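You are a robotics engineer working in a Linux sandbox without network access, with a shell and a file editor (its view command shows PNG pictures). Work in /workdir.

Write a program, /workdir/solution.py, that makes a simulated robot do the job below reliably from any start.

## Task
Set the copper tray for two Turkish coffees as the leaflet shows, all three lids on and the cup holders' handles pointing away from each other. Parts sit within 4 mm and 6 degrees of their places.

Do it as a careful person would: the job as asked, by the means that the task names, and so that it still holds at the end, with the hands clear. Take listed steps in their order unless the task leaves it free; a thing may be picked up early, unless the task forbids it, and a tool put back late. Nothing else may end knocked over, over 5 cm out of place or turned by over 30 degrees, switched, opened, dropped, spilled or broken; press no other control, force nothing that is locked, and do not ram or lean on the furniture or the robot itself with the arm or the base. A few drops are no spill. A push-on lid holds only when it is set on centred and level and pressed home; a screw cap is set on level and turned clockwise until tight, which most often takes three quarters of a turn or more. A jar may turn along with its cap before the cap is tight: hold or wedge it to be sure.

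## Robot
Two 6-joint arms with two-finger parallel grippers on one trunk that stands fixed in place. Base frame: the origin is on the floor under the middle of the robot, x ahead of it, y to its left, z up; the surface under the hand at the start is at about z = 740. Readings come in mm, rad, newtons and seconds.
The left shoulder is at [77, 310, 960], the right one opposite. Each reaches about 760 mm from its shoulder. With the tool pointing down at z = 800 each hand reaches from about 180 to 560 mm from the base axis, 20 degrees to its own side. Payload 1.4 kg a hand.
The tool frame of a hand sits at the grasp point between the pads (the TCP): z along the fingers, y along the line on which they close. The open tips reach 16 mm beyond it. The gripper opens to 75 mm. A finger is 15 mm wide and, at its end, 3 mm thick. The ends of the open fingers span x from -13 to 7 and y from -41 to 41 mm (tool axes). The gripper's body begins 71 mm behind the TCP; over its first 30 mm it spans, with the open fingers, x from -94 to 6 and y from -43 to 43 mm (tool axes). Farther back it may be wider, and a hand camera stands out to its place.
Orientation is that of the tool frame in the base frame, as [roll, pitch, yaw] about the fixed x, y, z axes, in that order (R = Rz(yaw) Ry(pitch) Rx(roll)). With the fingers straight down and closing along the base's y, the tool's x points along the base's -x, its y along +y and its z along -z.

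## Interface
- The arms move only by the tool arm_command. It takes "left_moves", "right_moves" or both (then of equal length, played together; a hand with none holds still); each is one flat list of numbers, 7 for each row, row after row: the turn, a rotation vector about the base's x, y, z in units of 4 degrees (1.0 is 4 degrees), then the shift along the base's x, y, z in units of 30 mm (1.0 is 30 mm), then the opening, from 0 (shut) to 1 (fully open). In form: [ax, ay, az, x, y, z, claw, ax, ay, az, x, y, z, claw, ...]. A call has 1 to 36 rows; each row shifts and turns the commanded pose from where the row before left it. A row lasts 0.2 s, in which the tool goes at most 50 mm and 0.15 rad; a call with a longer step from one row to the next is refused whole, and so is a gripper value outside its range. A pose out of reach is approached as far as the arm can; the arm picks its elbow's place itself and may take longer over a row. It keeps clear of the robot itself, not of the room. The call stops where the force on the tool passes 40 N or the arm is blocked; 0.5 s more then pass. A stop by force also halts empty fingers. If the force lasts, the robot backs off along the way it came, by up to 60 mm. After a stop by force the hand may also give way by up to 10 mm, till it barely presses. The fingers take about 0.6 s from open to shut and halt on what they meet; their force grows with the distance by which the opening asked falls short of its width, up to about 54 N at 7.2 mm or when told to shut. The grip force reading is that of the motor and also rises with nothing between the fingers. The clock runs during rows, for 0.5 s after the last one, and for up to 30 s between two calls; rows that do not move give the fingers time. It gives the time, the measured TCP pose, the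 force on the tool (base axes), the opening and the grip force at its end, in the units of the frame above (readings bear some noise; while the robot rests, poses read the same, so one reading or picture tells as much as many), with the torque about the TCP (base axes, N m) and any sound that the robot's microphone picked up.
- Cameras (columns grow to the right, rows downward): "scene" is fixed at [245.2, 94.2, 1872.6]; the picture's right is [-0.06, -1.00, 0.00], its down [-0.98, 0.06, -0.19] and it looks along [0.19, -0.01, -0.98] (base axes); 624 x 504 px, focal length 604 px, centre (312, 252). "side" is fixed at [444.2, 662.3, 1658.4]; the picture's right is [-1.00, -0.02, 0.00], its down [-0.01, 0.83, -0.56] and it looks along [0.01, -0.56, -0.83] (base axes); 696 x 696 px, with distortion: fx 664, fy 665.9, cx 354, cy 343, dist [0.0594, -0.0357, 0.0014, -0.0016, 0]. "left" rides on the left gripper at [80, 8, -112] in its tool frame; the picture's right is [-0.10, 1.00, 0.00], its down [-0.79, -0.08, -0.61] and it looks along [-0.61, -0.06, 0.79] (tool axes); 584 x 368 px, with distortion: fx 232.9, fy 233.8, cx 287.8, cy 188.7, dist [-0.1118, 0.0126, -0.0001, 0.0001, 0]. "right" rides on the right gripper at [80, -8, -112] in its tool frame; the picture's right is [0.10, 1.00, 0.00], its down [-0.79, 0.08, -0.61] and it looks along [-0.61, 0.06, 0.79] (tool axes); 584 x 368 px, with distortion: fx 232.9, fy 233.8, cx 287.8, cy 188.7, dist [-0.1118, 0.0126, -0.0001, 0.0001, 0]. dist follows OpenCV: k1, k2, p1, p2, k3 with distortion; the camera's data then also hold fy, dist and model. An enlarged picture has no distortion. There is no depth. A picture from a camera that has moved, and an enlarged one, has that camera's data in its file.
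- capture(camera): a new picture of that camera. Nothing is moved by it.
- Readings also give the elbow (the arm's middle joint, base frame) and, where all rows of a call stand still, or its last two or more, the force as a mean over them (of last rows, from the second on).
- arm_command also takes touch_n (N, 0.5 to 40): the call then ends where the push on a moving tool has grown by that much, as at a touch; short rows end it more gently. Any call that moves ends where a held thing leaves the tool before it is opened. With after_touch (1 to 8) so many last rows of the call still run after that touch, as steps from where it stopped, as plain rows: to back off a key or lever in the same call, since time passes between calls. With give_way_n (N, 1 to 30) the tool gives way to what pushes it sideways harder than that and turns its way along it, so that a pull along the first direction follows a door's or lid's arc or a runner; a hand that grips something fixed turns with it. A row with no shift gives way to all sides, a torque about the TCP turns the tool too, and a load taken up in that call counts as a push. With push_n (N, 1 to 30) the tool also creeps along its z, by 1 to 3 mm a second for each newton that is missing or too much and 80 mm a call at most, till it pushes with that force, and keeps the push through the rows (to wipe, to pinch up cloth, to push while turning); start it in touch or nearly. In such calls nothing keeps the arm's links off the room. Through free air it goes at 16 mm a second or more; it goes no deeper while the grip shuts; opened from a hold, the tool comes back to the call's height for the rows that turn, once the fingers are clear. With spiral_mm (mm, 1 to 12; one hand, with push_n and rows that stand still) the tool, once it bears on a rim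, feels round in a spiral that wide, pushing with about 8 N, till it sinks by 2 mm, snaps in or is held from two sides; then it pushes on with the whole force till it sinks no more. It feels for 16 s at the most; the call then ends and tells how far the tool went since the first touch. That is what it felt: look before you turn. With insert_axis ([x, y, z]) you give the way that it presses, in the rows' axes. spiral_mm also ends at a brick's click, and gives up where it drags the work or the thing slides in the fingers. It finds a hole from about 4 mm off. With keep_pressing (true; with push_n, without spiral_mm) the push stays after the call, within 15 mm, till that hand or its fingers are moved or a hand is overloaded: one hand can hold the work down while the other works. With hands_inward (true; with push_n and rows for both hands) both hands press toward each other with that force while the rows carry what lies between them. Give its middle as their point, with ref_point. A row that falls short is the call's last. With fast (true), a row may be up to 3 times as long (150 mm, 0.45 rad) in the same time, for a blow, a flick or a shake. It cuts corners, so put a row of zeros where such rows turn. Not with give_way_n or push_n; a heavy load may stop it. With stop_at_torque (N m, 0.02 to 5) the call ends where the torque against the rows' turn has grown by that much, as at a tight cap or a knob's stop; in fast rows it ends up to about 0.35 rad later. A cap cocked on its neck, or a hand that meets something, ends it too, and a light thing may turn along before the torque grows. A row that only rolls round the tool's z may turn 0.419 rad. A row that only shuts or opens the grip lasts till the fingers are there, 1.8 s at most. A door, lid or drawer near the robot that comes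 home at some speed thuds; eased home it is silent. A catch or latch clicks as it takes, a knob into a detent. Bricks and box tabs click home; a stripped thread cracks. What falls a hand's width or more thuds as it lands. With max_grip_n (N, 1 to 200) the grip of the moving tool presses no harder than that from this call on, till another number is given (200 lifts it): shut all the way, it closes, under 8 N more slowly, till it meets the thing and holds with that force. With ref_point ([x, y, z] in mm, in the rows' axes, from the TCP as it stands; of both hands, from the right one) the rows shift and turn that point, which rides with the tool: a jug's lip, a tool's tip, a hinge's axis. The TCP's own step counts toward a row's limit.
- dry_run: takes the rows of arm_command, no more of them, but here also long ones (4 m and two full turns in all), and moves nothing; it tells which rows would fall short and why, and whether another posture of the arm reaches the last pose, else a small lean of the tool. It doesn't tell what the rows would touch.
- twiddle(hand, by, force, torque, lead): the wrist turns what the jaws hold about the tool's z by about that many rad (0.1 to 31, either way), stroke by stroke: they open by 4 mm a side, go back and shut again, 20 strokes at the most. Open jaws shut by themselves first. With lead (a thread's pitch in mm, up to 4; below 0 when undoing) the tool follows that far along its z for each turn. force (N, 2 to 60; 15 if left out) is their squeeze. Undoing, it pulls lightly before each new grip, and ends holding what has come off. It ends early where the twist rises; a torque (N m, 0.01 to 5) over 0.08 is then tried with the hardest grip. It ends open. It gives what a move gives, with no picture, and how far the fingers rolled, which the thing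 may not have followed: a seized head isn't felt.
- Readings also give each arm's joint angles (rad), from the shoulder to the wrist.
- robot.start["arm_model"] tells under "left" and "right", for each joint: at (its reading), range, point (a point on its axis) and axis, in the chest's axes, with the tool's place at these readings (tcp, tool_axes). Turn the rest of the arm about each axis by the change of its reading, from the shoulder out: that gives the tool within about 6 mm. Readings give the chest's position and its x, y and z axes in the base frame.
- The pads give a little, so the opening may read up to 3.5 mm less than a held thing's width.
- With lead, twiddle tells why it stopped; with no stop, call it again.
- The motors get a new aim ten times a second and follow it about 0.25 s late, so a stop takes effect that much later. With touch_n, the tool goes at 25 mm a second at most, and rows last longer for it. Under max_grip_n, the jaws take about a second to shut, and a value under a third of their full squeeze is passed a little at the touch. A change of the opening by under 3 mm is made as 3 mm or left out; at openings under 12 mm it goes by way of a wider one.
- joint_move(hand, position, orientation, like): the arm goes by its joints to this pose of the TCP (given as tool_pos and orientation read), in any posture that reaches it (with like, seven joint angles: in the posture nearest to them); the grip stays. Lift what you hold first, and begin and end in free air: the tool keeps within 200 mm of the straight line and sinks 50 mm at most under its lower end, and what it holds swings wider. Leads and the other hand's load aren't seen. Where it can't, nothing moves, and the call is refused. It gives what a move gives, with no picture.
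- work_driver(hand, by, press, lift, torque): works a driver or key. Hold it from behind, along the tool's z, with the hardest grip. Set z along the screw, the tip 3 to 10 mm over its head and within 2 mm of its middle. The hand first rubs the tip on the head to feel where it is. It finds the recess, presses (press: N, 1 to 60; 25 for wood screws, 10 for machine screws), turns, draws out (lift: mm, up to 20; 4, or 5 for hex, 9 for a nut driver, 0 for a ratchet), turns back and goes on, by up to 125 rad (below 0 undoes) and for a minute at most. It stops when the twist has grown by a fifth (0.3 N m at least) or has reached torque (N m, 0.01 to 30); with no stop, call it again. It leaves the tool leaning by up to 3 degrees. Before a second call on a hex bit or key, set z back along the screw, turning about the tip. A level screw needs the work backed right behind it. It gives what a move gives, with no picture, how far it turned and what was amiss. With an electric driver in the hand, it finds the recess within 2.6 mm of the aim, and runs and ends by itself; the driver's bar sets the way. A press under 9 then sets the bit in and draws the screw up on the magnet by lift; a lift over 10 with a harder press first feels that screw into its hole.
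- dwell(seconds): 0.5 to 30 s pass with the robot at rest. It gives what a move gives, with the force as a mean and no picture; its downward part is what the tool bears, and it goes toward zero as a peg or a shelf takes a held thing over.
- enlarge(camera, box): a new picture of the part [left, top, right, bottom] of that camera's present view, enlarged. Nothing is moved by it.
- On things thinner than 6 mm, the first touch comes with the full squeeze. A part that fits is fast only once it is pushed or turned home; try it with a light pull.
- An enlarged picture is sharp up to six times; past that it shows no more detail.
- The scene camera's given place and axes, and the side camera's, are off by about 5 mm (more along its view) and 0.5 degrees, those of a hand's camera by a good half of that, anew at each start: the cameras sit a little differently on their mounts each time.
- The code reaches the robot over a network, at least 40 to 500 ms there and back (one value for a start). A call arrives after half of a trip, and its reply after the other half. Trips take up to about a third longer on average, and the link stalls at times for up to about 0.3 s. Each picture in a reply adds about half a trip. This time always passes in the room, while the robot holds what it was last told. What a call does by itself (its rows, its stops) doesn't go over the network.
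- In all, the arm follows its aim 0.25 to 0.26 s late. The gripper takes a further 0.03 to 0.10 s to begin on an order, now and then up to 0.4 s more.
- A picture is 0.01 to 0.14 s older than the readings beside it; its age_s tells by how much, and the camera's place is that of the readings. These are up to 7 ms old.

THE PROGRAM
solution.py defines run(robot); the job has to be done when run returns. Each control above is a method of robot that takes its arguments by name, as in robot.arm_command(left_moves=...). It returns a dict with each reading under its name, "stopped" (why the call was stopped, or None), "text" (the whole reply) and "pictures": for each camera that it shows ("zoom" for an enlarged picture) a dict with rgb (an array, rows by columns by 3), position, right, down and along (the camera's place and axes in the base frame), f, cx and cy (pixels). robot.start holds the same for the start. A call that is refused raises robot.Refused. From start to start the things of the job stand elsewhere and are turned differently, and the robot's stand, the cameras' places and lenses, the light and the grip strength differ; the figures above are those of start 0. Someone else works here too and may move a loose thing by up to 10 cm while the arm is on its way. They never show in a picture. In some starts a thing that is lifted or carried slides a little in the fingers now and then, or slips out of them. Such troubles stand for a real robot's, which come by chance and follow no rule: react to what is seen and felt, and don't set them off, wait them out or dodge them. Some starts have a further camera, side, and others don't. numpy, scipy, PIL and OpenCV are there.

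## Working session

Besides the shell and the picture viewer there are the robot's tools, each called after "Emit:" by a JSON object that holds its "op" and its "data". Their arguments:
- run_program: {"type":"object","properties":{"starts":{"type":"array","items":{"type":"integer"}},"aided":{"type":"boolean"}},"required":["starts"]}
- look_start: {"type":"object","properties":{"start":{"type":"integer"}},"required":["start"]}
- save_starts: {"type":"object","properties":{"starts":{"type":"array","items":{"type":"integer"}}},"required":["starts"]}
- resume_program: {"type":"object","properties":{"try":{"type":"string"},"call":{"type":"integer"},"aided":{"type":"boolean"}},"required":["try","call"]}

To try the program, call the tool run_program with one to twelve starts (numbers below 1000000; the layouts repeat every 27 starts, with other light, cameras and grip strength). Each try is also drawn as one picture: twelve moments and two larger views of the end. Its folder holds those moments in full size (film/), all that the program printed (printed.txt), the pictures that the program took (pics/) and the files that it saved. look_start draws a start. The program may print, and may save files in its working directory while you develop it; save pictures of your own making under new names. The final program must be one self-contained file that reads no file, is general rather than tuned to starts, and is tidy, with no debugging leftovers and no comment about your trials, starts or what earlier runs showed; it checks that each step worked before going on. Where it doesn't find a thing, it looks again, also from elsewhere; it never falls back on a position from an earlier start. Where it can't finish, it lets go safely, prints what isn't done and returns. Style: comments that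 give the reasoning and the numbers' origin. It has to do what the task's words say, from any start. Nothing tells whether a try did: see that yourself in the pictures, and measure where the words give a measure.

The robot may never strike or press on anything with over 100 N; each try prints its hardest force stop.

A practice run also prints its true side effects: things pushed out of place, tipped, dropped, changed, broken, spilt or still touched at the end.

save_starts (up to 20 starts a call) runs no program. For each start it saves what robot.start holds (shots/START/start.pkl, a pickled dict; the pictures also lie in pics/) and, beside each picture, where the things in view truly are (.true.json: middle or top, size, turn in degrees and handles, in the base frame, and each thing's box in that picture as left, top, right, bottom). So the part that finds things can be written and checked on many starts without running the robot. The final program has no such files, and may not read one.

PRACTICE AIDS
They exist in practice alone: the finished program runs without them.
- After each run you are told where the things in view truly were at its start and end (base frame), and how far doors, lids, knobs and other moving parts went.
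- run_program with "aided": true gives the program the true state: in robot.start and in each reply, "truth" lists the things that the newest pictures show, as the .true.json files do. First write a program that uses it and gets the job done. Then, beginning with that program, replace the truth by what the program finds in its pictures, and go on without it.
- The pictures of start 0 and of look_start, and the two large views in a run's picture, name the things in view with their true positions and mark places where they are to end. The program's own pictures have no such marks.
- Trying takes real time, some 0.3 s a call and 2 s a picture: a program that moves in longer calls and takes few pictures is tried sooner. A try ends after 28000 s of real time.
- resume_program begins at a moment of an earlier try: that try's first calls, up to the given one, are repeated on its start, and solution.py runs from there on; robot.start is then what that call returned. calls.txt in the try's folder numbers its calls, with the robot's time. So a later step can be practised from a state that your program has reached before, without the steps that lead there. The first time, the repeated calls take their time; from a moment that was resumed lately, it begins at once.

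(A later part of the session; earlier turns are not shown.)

```bash
cd /workdir; wc -l parts/*.py; ls runs | tail -20; cat parts/p0_head.py parts/p1_shapes.py
```

```text
    98 parts/p0_head.py
   297 parts/p1_shapes.py
   274 parts/p2_vision.py
    58 parts/p3_kin.py
   273 parts/p4_table.py
   178 parts/p5_arm.py
   223 parts/p6_plan.py
   505 parts/p7_job.py
  1906 total
020_start2
021_start2
022_start2
022_start3
023_start2
024_start2
025_start2
025_start3
025_start5
025_start7
026_start2
026_start3
026_start5
026_start7
"""Sets the copper tray for two Turkish coffees, in the order of the leaflet.

Every part is a body of revolution with gold rims or a gold knob, so it is found by
laying the edges of its known shape onto the pictures.  The scene camera gives a map
of the table.  The hand's camera then sees the part, the fingers and the seat in one
picture, which takes the arm's own errors out of each grasp and each setting down.
Lengths are in mm, angles in rad unless a name or a comment says degrees.
"""
import math
from functools import cached_property

import cv2
import numpy as np
from scipy.linalg import block_diag
from scipy.spatial.transform import Rotation

TABLE = 740.0            # height of the table top, from the robot's data sheet
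BOARD = 8.0              # thickness of the two boards that the parts wait on
UP = np.array([0.0, 0.0, 1.0])


# ------------------------------------------------------------------ small geometry

def unit(v):
    v = np.asarray(v, float)
    return v / np.maximum(np.linalg.norm(v, axis=-1, keepdims=True), 1e-12)


def turn(vector):
    """Rotation matrix of a rotation vector."""
    return cv2.Rodrigues(np.asarray(vector, float))[0]


def turn_of(matrix):
    """Rotation vector of a rotation matrix."""
    return Rotation.from_matrix(matrix).as_rotvec()


def about_z(angle):
    c, s = math.cos(angle), math.sin(angle)
    return np.array([[c, -s, 0.0], [s, c, 0.0], [0.0, 0.0, 1.0]])


def swing(a, b):
    """The least rotation that takes the unit vector a to b."""
    axis = np.cross(a, b)
    sine = np.linalg.norm(axis)
    if sine < 1e-9:
        axis = np.cross(a, [1.0, 0.0, 0.0] if abs(a[0]) < 0.9 else [0.0, 1.0, 0.0])
    return turn(unit(axis) * math.atan2(sine, np.dot(a, b)))


def degrees_between(a, b):
    return math.degrees(math.acos(np.clip(np.dot(a, b), -1.0, 1.0)))


def wrap(angle):
    return (angle + math.pi) % (2 * math.pi) - math.pi


def direction(azimuth, from_up):
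    s = math.sin(from_up)
    return np.array([s * math.cos(azimuth), s * math.sin(azimuth), math.cos(from_up)])


class Pose:
    """A frame: origin p and axes R (as columns)."""

    def __init__(self, p=(0.0, 0.0, 0.0), R=np.eye(3)):
        self.p, self.R = np.array(p, float), np.array(R, float)

    def __mul__(self, other):
        return Pose(self.p + self.R @ other.p, self.R @ other.R)

    def inverse(self):
        return Pose(-self.R.T @ self.p, self.R.T)

    def out(self, points):
        """Points of this frame, in the outer frame."""
        return np.asarray(points, float) @ self.R.T + self.p

    def into(self, points):
        """Points of the outer frame, in this frame."""
        return (np.asarray(points, float) - self.p) @ self.R

    def shifted(self, shift):
        return Pose(self.p + shift, self.R)

    def turned(self, R, pivot):
        return Pose(pivot + R @ (self.p - pivot), R @ self.R)

    @property
    def axis(self):
        return self.R[:, 2]

    @property
    def yaw(self):
        return math.atan2(self.R[1, 0], self.R[0, 0])


# ------------------------------------------------------------------ the parts' shapes
# All sizes were measured in enlarged pictures.  A part's frame has its origin in the
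# middle of its foot and z along its axis; a holder's handle lies along +x.

PLAIN, WIRE, GOLD_EDGE = 0, 1, 2     # an edge of any colour, a gold tube, a knob's outline


def circle(radius, z, step, middle=(0.0, 0.0)):
    """Points, tangents and outward normals round a level circle."""
    n = max(10, int(2 * math.pi * radius / step))
    a = (np.arange(n) + 0.5) * 2 * math.pi / n
    out = np.c_[np.cos(a), np.sin(a), np.zeros(n)]
    return out * radius + [*middle, z], np.c_[-out[:, 1], out[:, 0], np.zeros(n)], out


def along_line(corners, step):
    """Evenly spaced points and tangents along a polygon line."""
    corners = np.asarray(corners, float)
    s = np.r_[0, np.cumsum(np.linalg.norm(np.diff(corners, axis=0), axis=1))]
    n = max(1, int(round(s[-1] / step)))
    at = (np.arange(n) + 0.5) * s[-1] / n
    k = np.searchsorted(s, at) - 1
    tangents = unit(corners[k + 1] - corners[k])
    return corners[k] + tangents * (at - s[k])[:, None], tangents


def edge_rows(points, tangents, normals, kind, width):
    """Edge samples as rows: point, tangent, outward normal, kind, half width."""
    n = len(points)
    return np.c_[points, tangents, normals, np.full(n, kind), np.full(n, width)]


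class Shape:
    """A body of revolution.

    outline: (r, z) from the middle of the foot outward and up;  hollow: (r, z) of the
    inside, from the rim down;  wires: (r, z, tube radius) of gold rings;  creases:
    (r, z) of other circles that show;  knob: height from which the outline is gold.
    """

    def __init__(self, name, outline, hollow=(), wires=(), creases=(), knob=None,
                 handle=None, clear=False):
        self.name, self.wires, self.creases = name, wires, creases
        self.knob, self.handle, self.clear = knob, handle, clear
        self.outline = np.array(outline, float)
        self.radius = max([self.outline[:, 0].max()] + [r + t for r, _, t in wires])
        self.height = max([self.outline[:, 1].max()] + [z + t for _, z, t in wires])
        self.foot = self.outline[1, 0]
        self.middle = np.array([0.0, 0.0, self.height / 2])
        self.bound = math.hypot(self.radius, self.height / 2)
        # Signed distance to the material over (r, z), in cells of a quarter mm.
        cut = np.array(list(outline) + list(hollow), float)
        solid = np.zeros((4 * 200, 4 * 120), np.uint8)
        cv2.fillPoly(solid, [np.round((cut + [0, 60]) * 4).astype(np.int32)], 1)
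        for r, z, t in wires:
            cv2.circle(solid, (round(r * 4), round((z + 60) * 4)), round(t * 4), 1, -1)
        self.field = (cv2.distanceTransform(1 - solid, cv2.DIST_L2, 5)
                      - cv2.distanceTransform(solid, cv2.DIST_L2, 5)) / 4
        # It can rest on each long side of its convex hull: the tilts of its axis then.
        hull = cv2.convexHull(np.float32(np.vstack([self.outline, self.outline * [-1, 1]])))[:, 0]
        sides = np.roll(hull, -1, axis=0) - hull
        self.rests = [math.atan2(abs(dz), dr) for (dr, dz), corner in zip(sides, hull)
                      if dz >= 0 and 0 < np.dot(self.middle[1:] - corner, [dr, dz]) < dr * dr + dz * dz]

    def drop(self, R):
        """How far the lowest point lies under the origin when the part has the axes R."""
        return float(np.max(self.outline @ [math.hypot(R[0, 2], R[1, 2]), -R[2, 2]]))

    def resting(self, xy, height, azimuth=0.0, tilt=0.0):
        """The pose with the middle over xy, the lowest point at that height, and the axis
        tilted toward the azimuth."""
        R = about_z(azimuth) @ turn([0, tilt, 0])
        return Pose([*(np.asarray(xy)[:2] - (R @ self.middle)[:2]), height + self.drop(R)], R)

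    def hull_points(self):
        """Points all round the outside, for the test of what a held part would touch."""
        return np.vstack([circle(r, z, 12.0)[0] for r, z in along_line(self.outline, 10.0)[0]]
                         + [circle(*self.outline[self.outline[:, 0].argmax()], 8.0)[0], circle(self.foot, 0, 8.0)[0]]
                         + ([self.handle] if self.handle else []))

    def distance(self, points, with_handle=True):
        """Distance of points (own frame) from the body, negative inside it."""
        r = np.hypot(points[..., 0], points[..., 1])
        rows = np.clip((points[..., 2] + 60) * 4 + 0.5, 0, 799).astype(np.intp)
        d = self.field[rows, np.minimum(r * 4 + 0.5, 479).astype(np.intp)]
        if self.handle and with_handle:          # the handle counts as a disc, 19 mm across
            disc = np.maximum(np.hypot(points[..., 0] - 35.5, points[..., 2] - 31.5) - 7.5, 0)
            d = np.minimum(d, np.hypot(disc, points[..., 1]) - HANDLE_TUBE)
        return d

    def hides(self, points, eye):
        """Which of the points (own frame) the body hides from the eye."""
        hidden = np.zeros(len(points), bool)
        rays = unit(eye - points)
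        nearest = np.sum((self.middle - points) * rays, axis=1)
        miss = np.linalg.norm(points + rays * nearest[:, None] - self.middle, axis=1)
        near = (miss < self.bound) & (nearest > -self.bound)
        if near.any() and not self.clear:
            s = nearest[near, None] + np.arange(-self.bound, self.bound, 1.0)
            d = self.distance(points[near, None] + rays[near, None] * s[..., None], with_handle=False)
            hidden[near] = ((d < -0.6) & (s > 1.0)).any(axis=1)
        return hidden

    def edges(self, eye, step, with_handle=True):
        """The edges as seen from the eye (own frame), hidden ones included."""
        rows = [edge_rows(*circle(r, z, step), WIRE, t) for r, z, t in self.wires]
        rows += [edge_rows(*circle(r, z, step), PLAIN, 0) for r, z in self.creases]
        if self.handle is not None and with_handle:
            points, tangents = along_line(self.handle, step / 2)
            rows.append(edge_rows(points, tangents, 0 * points, WIRE, HANDLE_TUBE))
        line = self.outline
        runs = unit(np.diff(line, axis=0))
        normals = np.c_[runs[:, 1], -runs[:, 0]]
        far, azimuth = max(math.hypot(eye[0], eye[1]), 1e-6), math.atan2(eye[1], eye[0])
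        for k, (nr, nz) in enumerate(normals):
            gold = self.knob is not None and line[k, 1] >= self.knob
            kind, spacing = (GOLD_EDGE, step / 2.5) if gold else (PLAIN, step)
            # A cone shows its outline along the two lines where the rays graze it.
            if abs(nr) > 1e-3 and np.linalg.norm(line[k + 1] - line[k]) > 0.4 * spacing:
                r, z = along_line(line[k:k + 2], spacing)[0].T
                cosine = (r - nz * (eye[2] - z) / nr) / far
                seen = np.abs(cosine) < 1
                off = np.arccos(cosine[seen])
                a = azimuth + np.r_[off, -off]
                out = np.c_[np.cos(a), np.sin(a), 0 * a]
                r, z = np.tile(r[seen], 2)[:, None], np.tile(z[seen], 2)[:, None]
                rows.append(edge_rows(out * r + UP * z, out * runs[k, 0] + UP * runs[k, 1],
                                      out * nr + UP * nz, kind, 0))
            # A convex corner shows where only one of its two faces looks at the eye.
            if k and runs[k - 1, 0] * runs[k, 1] - runs[k - 1, 1] * runs[k, 0] > 0:
                points, tangents, out = circle(*line[k], spacing)
                below, above = out * normals[k - 1, 0] + UP * normals[k - 1, 1], out * nr + UP * nz
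                a = np.sum(below * (eye - points), axis=1)[:, None]
                b = np.sum(above * (eye - points), axis=1)[:, None]
                seen = (a * b < 0)[:, 0]
                rows.append(edge_rows(points[seen], tangents[seen],
                                      unit(below * np.abs(b) + above * np.abs(a))[seen], kind, 0))
        return np.vstack(rows)


HANDLE_TUBE = 2.0
HANDLE = [(x, 0, z) for x, z in [(27.8, 38.0), (37.4, 39.1), (40.3, 38.1), (42.7, 35.2),
                                 (43.1, 29.4), (40.9, 25.5), (37.9, 24.4), (26.8, 23.7)]]


def with_knob(dome, top):
    """A lid's outline: both domes carry the same knob, 19 mm high on its neck."""
    return dome + [(2.6, top - 19.2), (2.5, top - 15.9), (5.55, top - 12.9), (5.8, top - 6.6), (0, top)]


SAUCER = Shape('saucer', [(0, 0), (25, 0), (24.6, 4.3), (44.3, 13.2)],
               hollow=[(44.4, 14.5), (19, 7.7), (18, 3.8), (0, 3.8)],
               wires=[(44.8, 14.7, 1.0)], creases=[(18.9, 7.7)])
HOLDER = Shape('holder', [(0, 0), (16.6, 0), (16.7, 3.5), (7.5, 9), (15.5, 11.5), (23.8, 22.5), (26, 41)],
               hollow=[(22.9, 41.5), (20.5, 23), (14, 13.8), (0, 13.8)],
               wires=[(26.05, 42.1, 1.0), (24.1, 23.2, 0.7)], creases=[(16.75, 3.65), (14.0, 13.8)], handle=HANDLE)
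CUP = Shape('cup', [(0, 0), (12.6, 0), (18, 5.6), (20.5, 11.5), (22.2, 19.5), (24.1, 33.9), (25.2, 44)],
            hollow=[(21.4, 44.3), (19.5, 21), (15.5, 6), (15.2, 3), (0, 3)],
            wires=[(24.3, 44.8, 1.0)], creases=[(15.2, 3.0)])
GLASS = Shape('glass', [(0, 0), (18.7, 0), (22.7, 71)], hollow=[(20.5, 71), (17, 7), (0, 7)],
              wires=[(21.7, 71.7, 1.0), (22.15, 60.15, 0.5)], clear=True)
BOWL = Shape('bowl', [(0, 0), (21.7, 0), (22.1, 2.7), (7, 8.5), (6.9, 16.5), (27.6, 26.7), (29.6, 43)],
             hollow=[(26, 43), (25, 28), (0, 28)], wires=[(29.4, 43.3, 1.0)])
CUP_LID = Shape('cup lid', with_knob([(0, 0), (20.7, 0), (21, 5.2), (25, 5.2), (25.7, 6.4), (24.1, 13.8),
                                      (22.1, 16.3), (11.5, 21.9)], 45.4), knob=26)
BOWL_LID = Shape('bowl lid', with_knob([(0, 0), (25.7, 0), (25.7, 4.8), (29, 4.8), (30.2, 6.5), (28.6, 17.7),
                                        (26.5, 21.4), (17, 27.3)], 56.5), knob=37)


class TrayShape:
    """The tray: x along its length, +y toward the glasses, origin on the table."""

    name, clear = 'tray', True
    half, corner, height, floor = np.array([149.8, 102.4]), 34.5, 13.7, 3.8
    middle = np.array([0.0, 0.0, 5.0])
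    bound = 175.0
    # Middle and radius of the raised gold rings that take the feet.
    rings = {'bowl': (0.0, 35.9, 25.2),
             'glass-': (-82.0, 57.9, 22.15), 'glass+': (82.0, 57.9, 22.15),
             'saucer-': (-88.0, -38.1, 28.15), 'saucer+': (88.0, -38.1, 28.15)}
    ring_z, ring_tube = 4.7, 1.5

    def edges(self, eye, step, with_handle=True):
        rows = [edge_rows(*circle(r, self.ring_z, step, (x, y)), WIRE, self.ring_tube)
                for x, y, r in self.rings.values()]
        # The rolled rim is a tube of 2 mm radius; only its outer side is a sure edge.
        line = []
        for k, signs in enumerate([(1, 1), (-1, 1), (-1, -1), (1, -1), (1, 1)]):
            for a in (k + np.linspace(0, 1, 7)[:1 if k == 4 else 7]) * math.pi / 2:
                xy = signs * (self.half - self.corner) + (self.corner - 2) * np.array([math.cos(a), math.sin(a)])
                line.append([*xy, self.height - 2])
        points, tangents = along_line(line, 3 * step)
        outward = np.cross(tangents, UP)
        free = np.sum(outward * unit(eye - points), axis=1) < 0.15       # no wall shows below it
        return np.vstack(rows + [edge_rows(points, tangents, outward, PLAIN, 2.0)[free]])

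    def hides(self, points, eye):
        return np.zeros(len(points), bool)

    def distance(self, points):
        """Distance from the floor, or from the rim, which is 8 mm wide with its slope."""
        d = np.abs(points[..., :2]) - (self.half - self.corner)
        outside = np.linalg.norm(np.maximum(d, 0), axis=-1) + np.minimum(d.max(axis=-1), 0) - self.corner
        floor = np.where(outside < 0, points[..., 2] - self.floor, np.inf)
        return np.minimum(floor, np.hypot(np.maximum(np.abs(outside + 4) - 4, 0),
                                          np.maximum(points[..., 2] - self.height, 0)))


TRAY = TrayShape()


class HandShape:
    """The gripper in its tool frame, as its own and the other hand's camera show it.  A finger
    is a wedge: straight at x = 7, with a flat pad 12.5 mm wide at the tip."""

    name, tip, middle = 'hand', 14.2, np.zeros(3)
    heights = [-71, -55, -50, -40, -27, -13.5, tip]
    far_side = [-94, -94, -85, -60, -38, -27.2, -6]
    thickness = [26, 25, 23, 18.5, 13, 7.1, 2.3]

    def __init__(self, gap):
        self.gap = gap

    def edges(self, eye, step, with_handle=True):
        """The outline of the open fingers: the pad's tip and far side, and the finger's back."""
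        rows = []
        for line, normal in (([(-37.4, 0, -27), (-6, 0, self.tip), (6.5, 0, self.tip)], (0, -1, 0)),
                             ([(6.9, 2.3, 13.5), (6.9, 7.1, -13.5), (6.9, 19, -42)], (0, 1, 0)),
                             ([(6.5, 0, self.tip), (6.5, 2, self.tip)], (0, 0, 1))):
            for mirror in ([1, 1, 1], [1, -1, 1]):
                points, tangents = along_line((np.array(line) + [0, self.gap / 2, 0]) * mirror,
                                              step / 4 if normal[2] else step)
                rows.append(edge_rows(points, tangents, 0 * points + np.multiply(normal, mirror), PLAIN, 0))
        return np.vstack(rows)

    def hides(self, points, eye):
        rays = points - eye
        first = (8 - eye[0]) / np.minimum(rays[:, 0], -1e-6)
        last = np.minimum.reduce([np.ones(len(rays)), (self.tip + 1 - eye[2]) / np.maximum(rays[:, 2], 1e-6),
                                  (-95 - eye[0]) / np.minimum(rays[:, 0], -1e-6)])
        s = first[:, None] + (last - first)[:, None] * np.linspace(0, 1, 30)
        x, y, z = np.moveaxis(eye + rays[:, None] * s[..., None], 2, 0)
        y = np.abs(y) - self.gap / 2
        finger = ((y > -0.8) & (y < np.interp(z, self.heights, self.thickness) + 1.5)
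                  & (x > np.interp(z, self.heights, self.far_side) - 1.5))
        return (first < last) & (finger | ((z < -58) & (y < 30))).any(axis=1)

    def balls(self, camera):
        """Rows of x, y, z, radius that cover the hand.  Away from the tips the radii hold a
        margin, since an error of the hand's tilt counts more there."""
        rows = []
        for z in (self.tip + 1, 8, 0, -9, -19, -30, -42, -55, -70):
            far, thick = np.interp(z, self.heights, self.far_side), np.interp(z, self.heights, self.thickness)
            margin = max(0.0, -z / 14)
            for x in np.linspace(far, 7, 2 + int((7 - far) / (9 + 2 * margin))):
                rows += [(x, sign * (self.gap / 2 + y), z, margin) for sign in (1, -1) for y in (0, thick)]
        rows += [(x, y, -86, 21) for x in (-79, -56, -32, -9) for y in (-29, 0, 29)]
        rows += [(-44, 0, z, 48) for z in (-125, -166)]
        rows += [(*(camera * [k, 1, 1] + [4, 0, -4]), 14 if k < 1 else 25) for k in (0.25, 0.5, 0.75, 1)]
        return np.array(rows, float)


class Thing:
    """A shape at a pose."""

    def __init__(self, shape, pose):
        self.shape, self.pose = shape, pose
        self.score = self.gold = self.seen = 0       # how well it showed in the last fit
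        self.flat = False                            # known to stand level on a known height
        self.doubted = False                         # a hand's camera has missed it at this pose

    @property
    def middle(self):
        return self.pose.out(self.shape.middle)

    @property
    def tilt(self):
        return degrees_between(self.pose.axis, UP)

    def hides(self, points, eye):
        return self.shape.hides(self.pose.into(points), self.pose.into(eye))

    def edges(self, eye, step, screens=(), with_handle=True, handle_only=False):
        """The edges that the eye sees, in the base frame; screens may hide some."""
        rows = self.shape.edges(self.pose.into(eye), step, with_handle)
        if handle_only:
            rows = rows[rows[:, 10] == HANDLE_TUBE]
        rows[:, 0:3] = self.pose.out(rows[:, 0:3])
        rows[:, 3:6] = rows[:, 3:6] @ self.pose.R.T
        rows[:, 6:9] = rows[:, 6:9] @ self.pose.R.T
        rows = rows[np.abs(np.sum(rows[:, 3:6] * unit(eye - rows[:, :3]), axis=1)) < 0.97]
        for screen in [s for s in screens if s is not self] + [self] * isinstance(self.shape, Shape):
            lifted = rows[:, :3] + 0.3 * rows[:, 6:9] + unit(eye - rows[:, :3]) * rows[:, 10:11] / 2
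            rows = rows[~screen.hides(lifted, eye)]
        return rows
```

```bash
cd /workdir; cat parts/p2_vision.py
```

```text
# ------------------------------------------------------------------ pictures and fitting

def channels(rgb):
    """Brightness, two hues and goldness.  They are logarithms, so that shade and a
    colour cast shift them evenly and leave the steps at edges as they are."""
    r, g, b = cv2.split(np.log(rgb.astype(np.float32) + 12))
    gold = g - b - 0.5 * np.abs(r - g - 0.2)      # gold has r - g near 0.2, copper near 0.55
    return cv2.merge([(r + g + b) / 3, 1.5 * (r - g), 1.5 * (g - b), gold])


class View:
    """A picture with its camera; the pose's axes are right, down and along."""

    def __init__(self, picture, pose=None):
        axes = np.array([picture['right'], picture['down'], picture['along']]).T
        self.pose = pose or Pose(picture['position'], Rotation.from_matrix(axes).as_matrix())
        self.f = np.array([picture['f'], picture.get('fy', picture['f'])])
        self.centre = np.array([picture['cx'], picture['cy']])
        self.dist = picture.get('dist')
        self.rgb = picture['rgb']
        self.size = np.array(self.rgb.shape[1::-1])
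        self.pyramid = [self.rgb]

    @cached_property
    def data(self):
        return cv2.GaussianBlur(channels(self.rgb), (0, 0), 0.7)

    def project(self, points):
        """Pixel coordinates (from the picture's corner) and depths of points."""
        q = self.pose.into(np.atleast_2d(points))
        depth = np.maximum(q[:, 2], 1e-3)
        xy = np.clip(q[:, :2] / depth[:, None], -3, 3)
        if self.dist is not None:
            k1, k2, p1, p2, k3 = self.dist
            x, y = xy.T
            r2 = x * x + y * y
            k = 1 + r2 * (k1 + r2 * (k2 + r2 * k3))
            xy = np.c_[x * k + 2 * p1 * x * y + p2 * (r2 + 2 * x * x),
                       y * k + p1 * (r2 + 2 * y * y) + 2 * p2 * x * y]
        return xy * self.f + self.centre, depth

    def shows(self, points, border=0.0):
        uv, depth = self.project(points)
        return (depth > 20) & np.all((uv > border) & (uv < self.size - border), axis=1)

    def sample(self, image, uv):
        uv = (uv - 0.5).astype(np.float32)
        return cv2.remap(image, uv[..., 0], uv[..., 1], cv2.INTER_LINEAR, borderMode=cv2.BORDER_REPLICATE)

    def across(self, rows):
        """For edge samples: pixels, the picture's normals there, and pixels per mm."""
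        uv = self.project(rows[:, :3])[0]
        side = unit(np.cross(rows[:, 3:6], rows[:, :3] - self.pose.p))
        side *= np.where(np.sum(side * rows[:, 6:9], axis=1) < 0, -1, 1)[:, None]
        run = unit(self.project(rows[:, :3] + 0.1 * rows[:, 3:6])[0] - uv)
        normal = np.c_[run[:, 1], -run[:, 0]]
        scale = np.sum((self.project(rows[:, :3] + 0.1 * side)[0] - uv) * normal, axis=1) / 0.1
        return uv, normal * np.sign(scale)[:, None], np.maximum(np.abs(scale), 1e-3), side

    def measure(self, rows, reach):
        """Looks across each edge sample, reach mm to either side.  Gives the direction of
        the look, the offsets (mm) and strengths (0 to 1) of the best three edges found,
        and the size of a pixel."""
        uv, normal, scale, side = self.across(rows)
        kind, width = rows[:, 9], rows[:, 10] * scale
        half = int(2 * (reach * np.median(scale) + width.max()) + 8)
        t = np.arange(-half, half + 1) * 0.5
        uv = uv + normal * (width * (kind == PLAIN))[:, None]
        line = uv[:, None] + normal[:, None] * t[:, None]
        run = 1.5 * np.c_[-normal[:, 1], normal[:, 0]][:, None]
        data = sum(self.sample(self.data, line + k * run) for k in (-1, 0, 1)) / 3
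        slope = np.zeros_like(data)
        slope[:, 2:-2] = data[:, 4:] - data[:, :-4]
        plain = np.linalg.norm(slope[..., :3], axis=2)
        gold = np.ascontiguousarray(slope[..., 3])
        # A wire is a rise of goldness and a fall, its own width apart.
        column, row = np.meshgrid(np.arange(len(t)) + 0.5, np.arange(len(rows)) + 0.5)
        apart = 2 * np.hypot(width, 1.0)[:, None] - 0.3
        rise = np.maximum(self.sample(gold, np.dstack([column - apart, row])), 0)
        fall = np.maximum(-self.sample(gold, np.dstack([column + apart, row])), 0)
        response = np.where(kind[:, None] == WIRE, np.sqrt(rise * fall),
                            np.where(kind[:, None] == PLAIN, plain, np.maximum(-gold, 0)))
        left, mid, right = response[:, :-2], response[:, 1:-1], response[:, 2:]
        offset = (t[1:-1] + 0.25 * (right - left) / np.maximum(2 * mid - left - right, 1e-6)) / scale[:, None]
        peak = (mid > left) & (mid >= right) & (np.abs(offset) < reach)
        strength = np.where(peak, mid * mid / (mid * mid + 0.08 ** 2), 0)    # grain stays under 0.04
        best = np.argsort(-strength * (1 - 0.4 * np.minimum(np.abs(offset) / reach, 1)), axis=1)[:, :3]
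        return (side, np.take_along_axis(np.where(peak, offset, 0), best, 1),
                np.take_along_axis(strength, best, 1), 1 / scale)

    def ray_to(self, uv, height):
        """Where the ray through a pixel (of a picture without distortion) is at that height."""
        ray = self.pose.R @ [*((uv - self.centre) / self.f), 1.0]
        return self.pose.p + ray * (height - self.pose.p[2]) / min(ray[2], -0.05)

    def facing(self, point, half, scale, along=None):
        """What a camera in the same place would show that looks straight at the point (or along
        the given way), half mm to each side of it at scale pixels per mm."""
        along = unit(point - self.pose.p) if along is None else along
        right = unit(np.cross(self.pose.R[:, 1], along))
        down = np.cross(along, right)
        n = int(half * scale)
        x, y = np.meshgrid(*[(np.arange(2 * n) + 0.5 - n) / scale] * 2)
        points = point + x.reshape(-1, 1) * right + y.reshape(-1, 1) * down
        off_x, off_y, distance = np.array([right, down, along]) @ (point - self.pose.p)
        halvings = int(np.clip(math.log2(self.f[0] / distance / scale) + 0.3, 0, 3))
        while len(self.pyramid) <= halvings:
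            self.pyramid.append(cv2.resize(self.pyramid[-1], None, fx=0.5, fy=0.5, interpolation=cv2.INTER_AREA))
        uv = self.project(points)[0].reshape(2 * n, 2 * n, 2) / 2 ** halvings
        return View(dict(position=self.pose.p, right=right, down=down, along=along, f=distance * scale,
                         cx=n - off_x * scale, cy=n - off_y * scale, rgb=self.sample(self.pyramid[halvings], uv)))


def enlarged(robot, camera, view, point, half):
    """A new picture that shows half mm above and below the point, enlarged six times at most."""
    (uv,), (depth,) = view.project(point)
    size = view.size * np.clip(2 * half * view.f[0] / depth / view.size[1], 1 / 6, 0.9)
    corner = np.clip(uv - size / 2, 0, view.size - size)
    box = [int(round(edge)) for edge in (*corner, *(corner + size))]
    return View(robot.enlarge(camera=camera, box=box)['pictures']['zoom'], view.pose)


def stitched(tiles):
    """One picture from enlarged parts of a camera's view."""
    f = tiles[0]['f']
    boxes = [np.array([-t['cx'], -t['cy'], t['rgb'].shape[1] - t['cx'], t['rgb'].shape[0] - t['cy']]) * f / t['f']
             for t in tiles]
    corner = np.min(boxes, axis=0)[:2]
    width, height = np.round(np.max(boxes, axis=0)[2:] - corner).astype(int)
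    rgb = np.zeros((height, width, 3), np.uint8)
    for tile, box in zip(tiles, boxes):
        k = f / tile['f']
        rgb = cv2.warpAffine(tile['rgb'], np.c_[k * np.eye(2), box[:2] - corner + (k - 1) / 2], (width, height),
                             rgb, cv2.INTER_NEAREST, cv2.BORDER_TRANSPARENT)
    return dict(tiles[0], rgb=rgb, cx=-corner[0], cy=-corner[1])


def spread_of(level, up, tilt, yaw):
    """A covariance from mm level and up and from degrees of tilt and of yaw."""
    return np.diag(np.r_[level, level, up, np.radians([tilt, tilt, yaw])] ** 2)


class Freedom:
    """Things or views that may move as one in a fit, and how far that is likely: the
    covariance of their shift and of their turn about the pivot."""

    def __init__(self, members, pivot, covariance):
        self.members, self.pivot = members, np.array(pivot, float)
        self.covariance = self.left_over = covariance        # before the fit and after it
        self.moved = np.zeros(6)

    def apply(self, twist):
        R = turn(twist[3:])
        for member in self.members:
            member.pose = member.pose.turned(R, self.pivot).shifted(twist[:3])
        self.pivot = self.pivot + twist[:3]
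        self.moved += twist


def loose(thing, level=10.0, up=10.0, tilt=15.0, yaw=15.0):
    return Freedom([thing], thing.middle, spread_of(level, up, tilt, yaw))


def fit(views, things, freedoms, reaches, screens=(), step=3.0, with_handle=True):
    """Moves the freedoms till the things' edges lie on those of the pictures.  Each round
    looks less far.  Sets each thing's score: the share of its edges that were found."""
    screens = list(screens)
    # Glints and shadows make a part look a percent larger or smaller; that must not pass for distance.
    sized = [thing for thing in things if isinstance(thing.shape, Shape)]
    prior = block_diag(*[np.linalg.inv(f.covariance) for f in freedoms], np.eye(len(sized)) / 0.012 ** 2)
    for reach in reaches:
        parts = []
        for index, thing in enumerate(things):
            rows = thing.edges(views[0].pose.p, step, screens, with_handle)
            for view in views:                      # the sharpest view comes first
                shown = view.shows(rows[:, :3], 5) if len(rows) else np.zeros(0, bool)
                seen, rows = rows[shown], rows[~shown]
                if len(seen) == 0:
                    continue
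                side, offset, strength, pixel = view.measure(seen, reach)
                growth = np.sum(side * (seen[:, :3] - thing.middle), axis=1, keepdims=True)
                jacobian = np.hstack([((thing in f.members) - (view in f.members))
                                      * np.c_[side, np.cross(seen[:, :3] - f.pivot, side)] for f in freedoms]
                                     + [growth * (thing is other) for other in sized])
                parts.append((jacobian, offset, strength, pixel, seen[:, 9], np.full(len(seen), index)))
        for thing in things:
            thing.score = thing.gold = thing.seen = 0
        if not parts:
            return
        jacobian, offset, strength, pixel, kind, owner = map(np.concatenate, zip(*parts))
        # An edge is good to half a pixel; the shapes to 0.15 mm at wires, 0.4 mm elsewhere.
        noise = np.hypot(0.5 * pixel, np.where(kind == PLAIN, 0.4, 0.15))
        moved = np.concatenate([f.moved for f in freedoms] + [np.zeros(len(sized))])
        twist = np.zeros(len(prior))
        for share in (0.6, 0.45, 0.3, 0.2, 0.12):
            sigma = np.hypot(share * reach, noise)[:, None]
            miss = offset - (jacobian @ twist)[:, None]
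            weight = strength * np.exp(-0.5 * (miss / sigma) ** 2)
            weight /= weight.sum(axis=1, keepdims=True) + 0.15
            # Neighbouring samples share their errors: about six of them count as one.
            weight /= 6 * (noise[:, None] ** 2 + 0.25 * (sigma ** 2 - noise[:, None] ** 2))
            normal = jacobian.T @ (jacobian * weight.sum(axis=1)[:, None]) + prior
            twist = np.linalg.solve(normal, jacobian.T @ (weight * offset).sum(axis=1) - prior @ moved)
        for k, freedom in enumerate(freedoms):
            freedom.apply(twist[6 * k:6 * k + 6])
    miss = offset - (jacobian @ twist)[:, None]
    found = (strength * np.exp(-0.125 * (miss / noise[:, None]) ** 2)).max(axis=1)
    for index, thing in enumerate(things):
        own, gold = owner == index, (owner == index) & (kind != PLAIN)
        thing.seen = int(own.sum())
        thing.score = float(found[own].sum() / (own.sum() + 3))
        thing.gold = float(found[gold].sum() / (gold.sum() + 1))
    left_over = np.linalg.inv(normal)
    for k, freedom in enumerate(freedoms):
        freedom.left_over = left_over[6 * k:6 * k + 6, 6 * k:6 * k + 6]


class Finder:
    """Finds where in a view a set of edges fits, by adding up shifted maps of edges in
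    each direction.  It is meant for views with about one pixel per mm."""

    def __init__(self, view):
        self.view, self.maps = view, {}

    def map(self, kind, sector):
        if (kind, sector) not in self.maps:
            data = self.view.data
            n = np.array([math.cos(sector * math.pi / 8), math.sin(sector * math.pi / 8)])

            def at(image, shift):
                return cv2.warpAffine(image, np.c_[np.eye(2), -shift], image.shape[1::-1],
                                      borderMode=cv2.BORDER_REPLICATE)
            gold, run = np.ascontiguousarray(data[..., 3]), np.array([-n[1], n[0]])
            if kind == WIRE:
                value = gold - np.maximum(at(gold, 2.5 * n), at(gold, -2.5 * n))
                value -= 0.7 * np.maximum(gold - np.maximum(at(gold, 2.5 * run), at(gold, -2.5 * run)), 0)
            elif kind == GOLD_EDGE:
                value = 0.7 * (at(gold, -1.2 * n) - at(gold, 1.2 * n) - np.abs(at(gold, run) - at(gold, -run)))
            else:
                value = (np.linalg.norm((at(data, n) - at(data, -n))[..., :3], axis=2)
                         - np.linalg.norm((at(data, run) - at(data, -run))[..., :3], axis=2))
            value = np.maximum(value, 0) ** 2
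            value = cv2.dilate(value / (value + 0.08 ** 2), np.ones((3, 3), np.uint8))
            value = cv2.GaussianBlur(value, (0, 0), 0.9)
            # Where edges are everywhere, as in print, one more of them tells little.
            self.maps[kind, sector] = value - 0.7 * cv2.blur(value, (21, 21))
        return self.maps[kind, sector]

    def scores(self, rows, border, roll=0.0):
        """How well the edges fit when the picture's middle is moved to each pixel that is at
        least border away from its sides; they may be rolled about that middle."""
        uv, normal, scale, _ = self.view.across(rows)
        kinds = rows[:, 9].astype(int)
        uv = uv + normal * (rows[:, 10] * scale * (kinds == PLAIN))[:, None] - self.view.size / 2
        corners = np.round(uv @ about_z(roll)[:2, :2].T).astype(int) + border
        angles = np.arctan2(normal[:, 1], normal[:, 0]) + roll
        sectors = np.round(angles * 8 / math.pi).astype(int) % np.where(kinds == GOLD_EDGE, 16, 8)
        inside = np.all((corners >= 0) & (corners <= 2 * border), axis=1)
        w, h = self.view.size - 2 * border
        total = np.zeros((h, w), np.float32)
        for (x, y), kind, sector in zip(corners[inside].tolist(), kinds[inside].tolist(), sectors[inside].tolist()):
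            total += self.map(kind, sector)[y:y + h, x:x + w]
        return total / (inside.sum() + 4)

    def best(self, rows, border, count=1, roll=0.0):
        """The best places for the edges: their scores, and their shifts in pixels."""
        scores, found = self.scores(rows, border, roll), []
        for _ in range(count):
            _, value, _, (x, y) = cv2.minMaxLoc(scores)
            found.append((value, np.array([x, y]) + border - self.view.size / 2))
            cv2.circle(scores, (x, y), 12, -1.0, -1)
        return found
```

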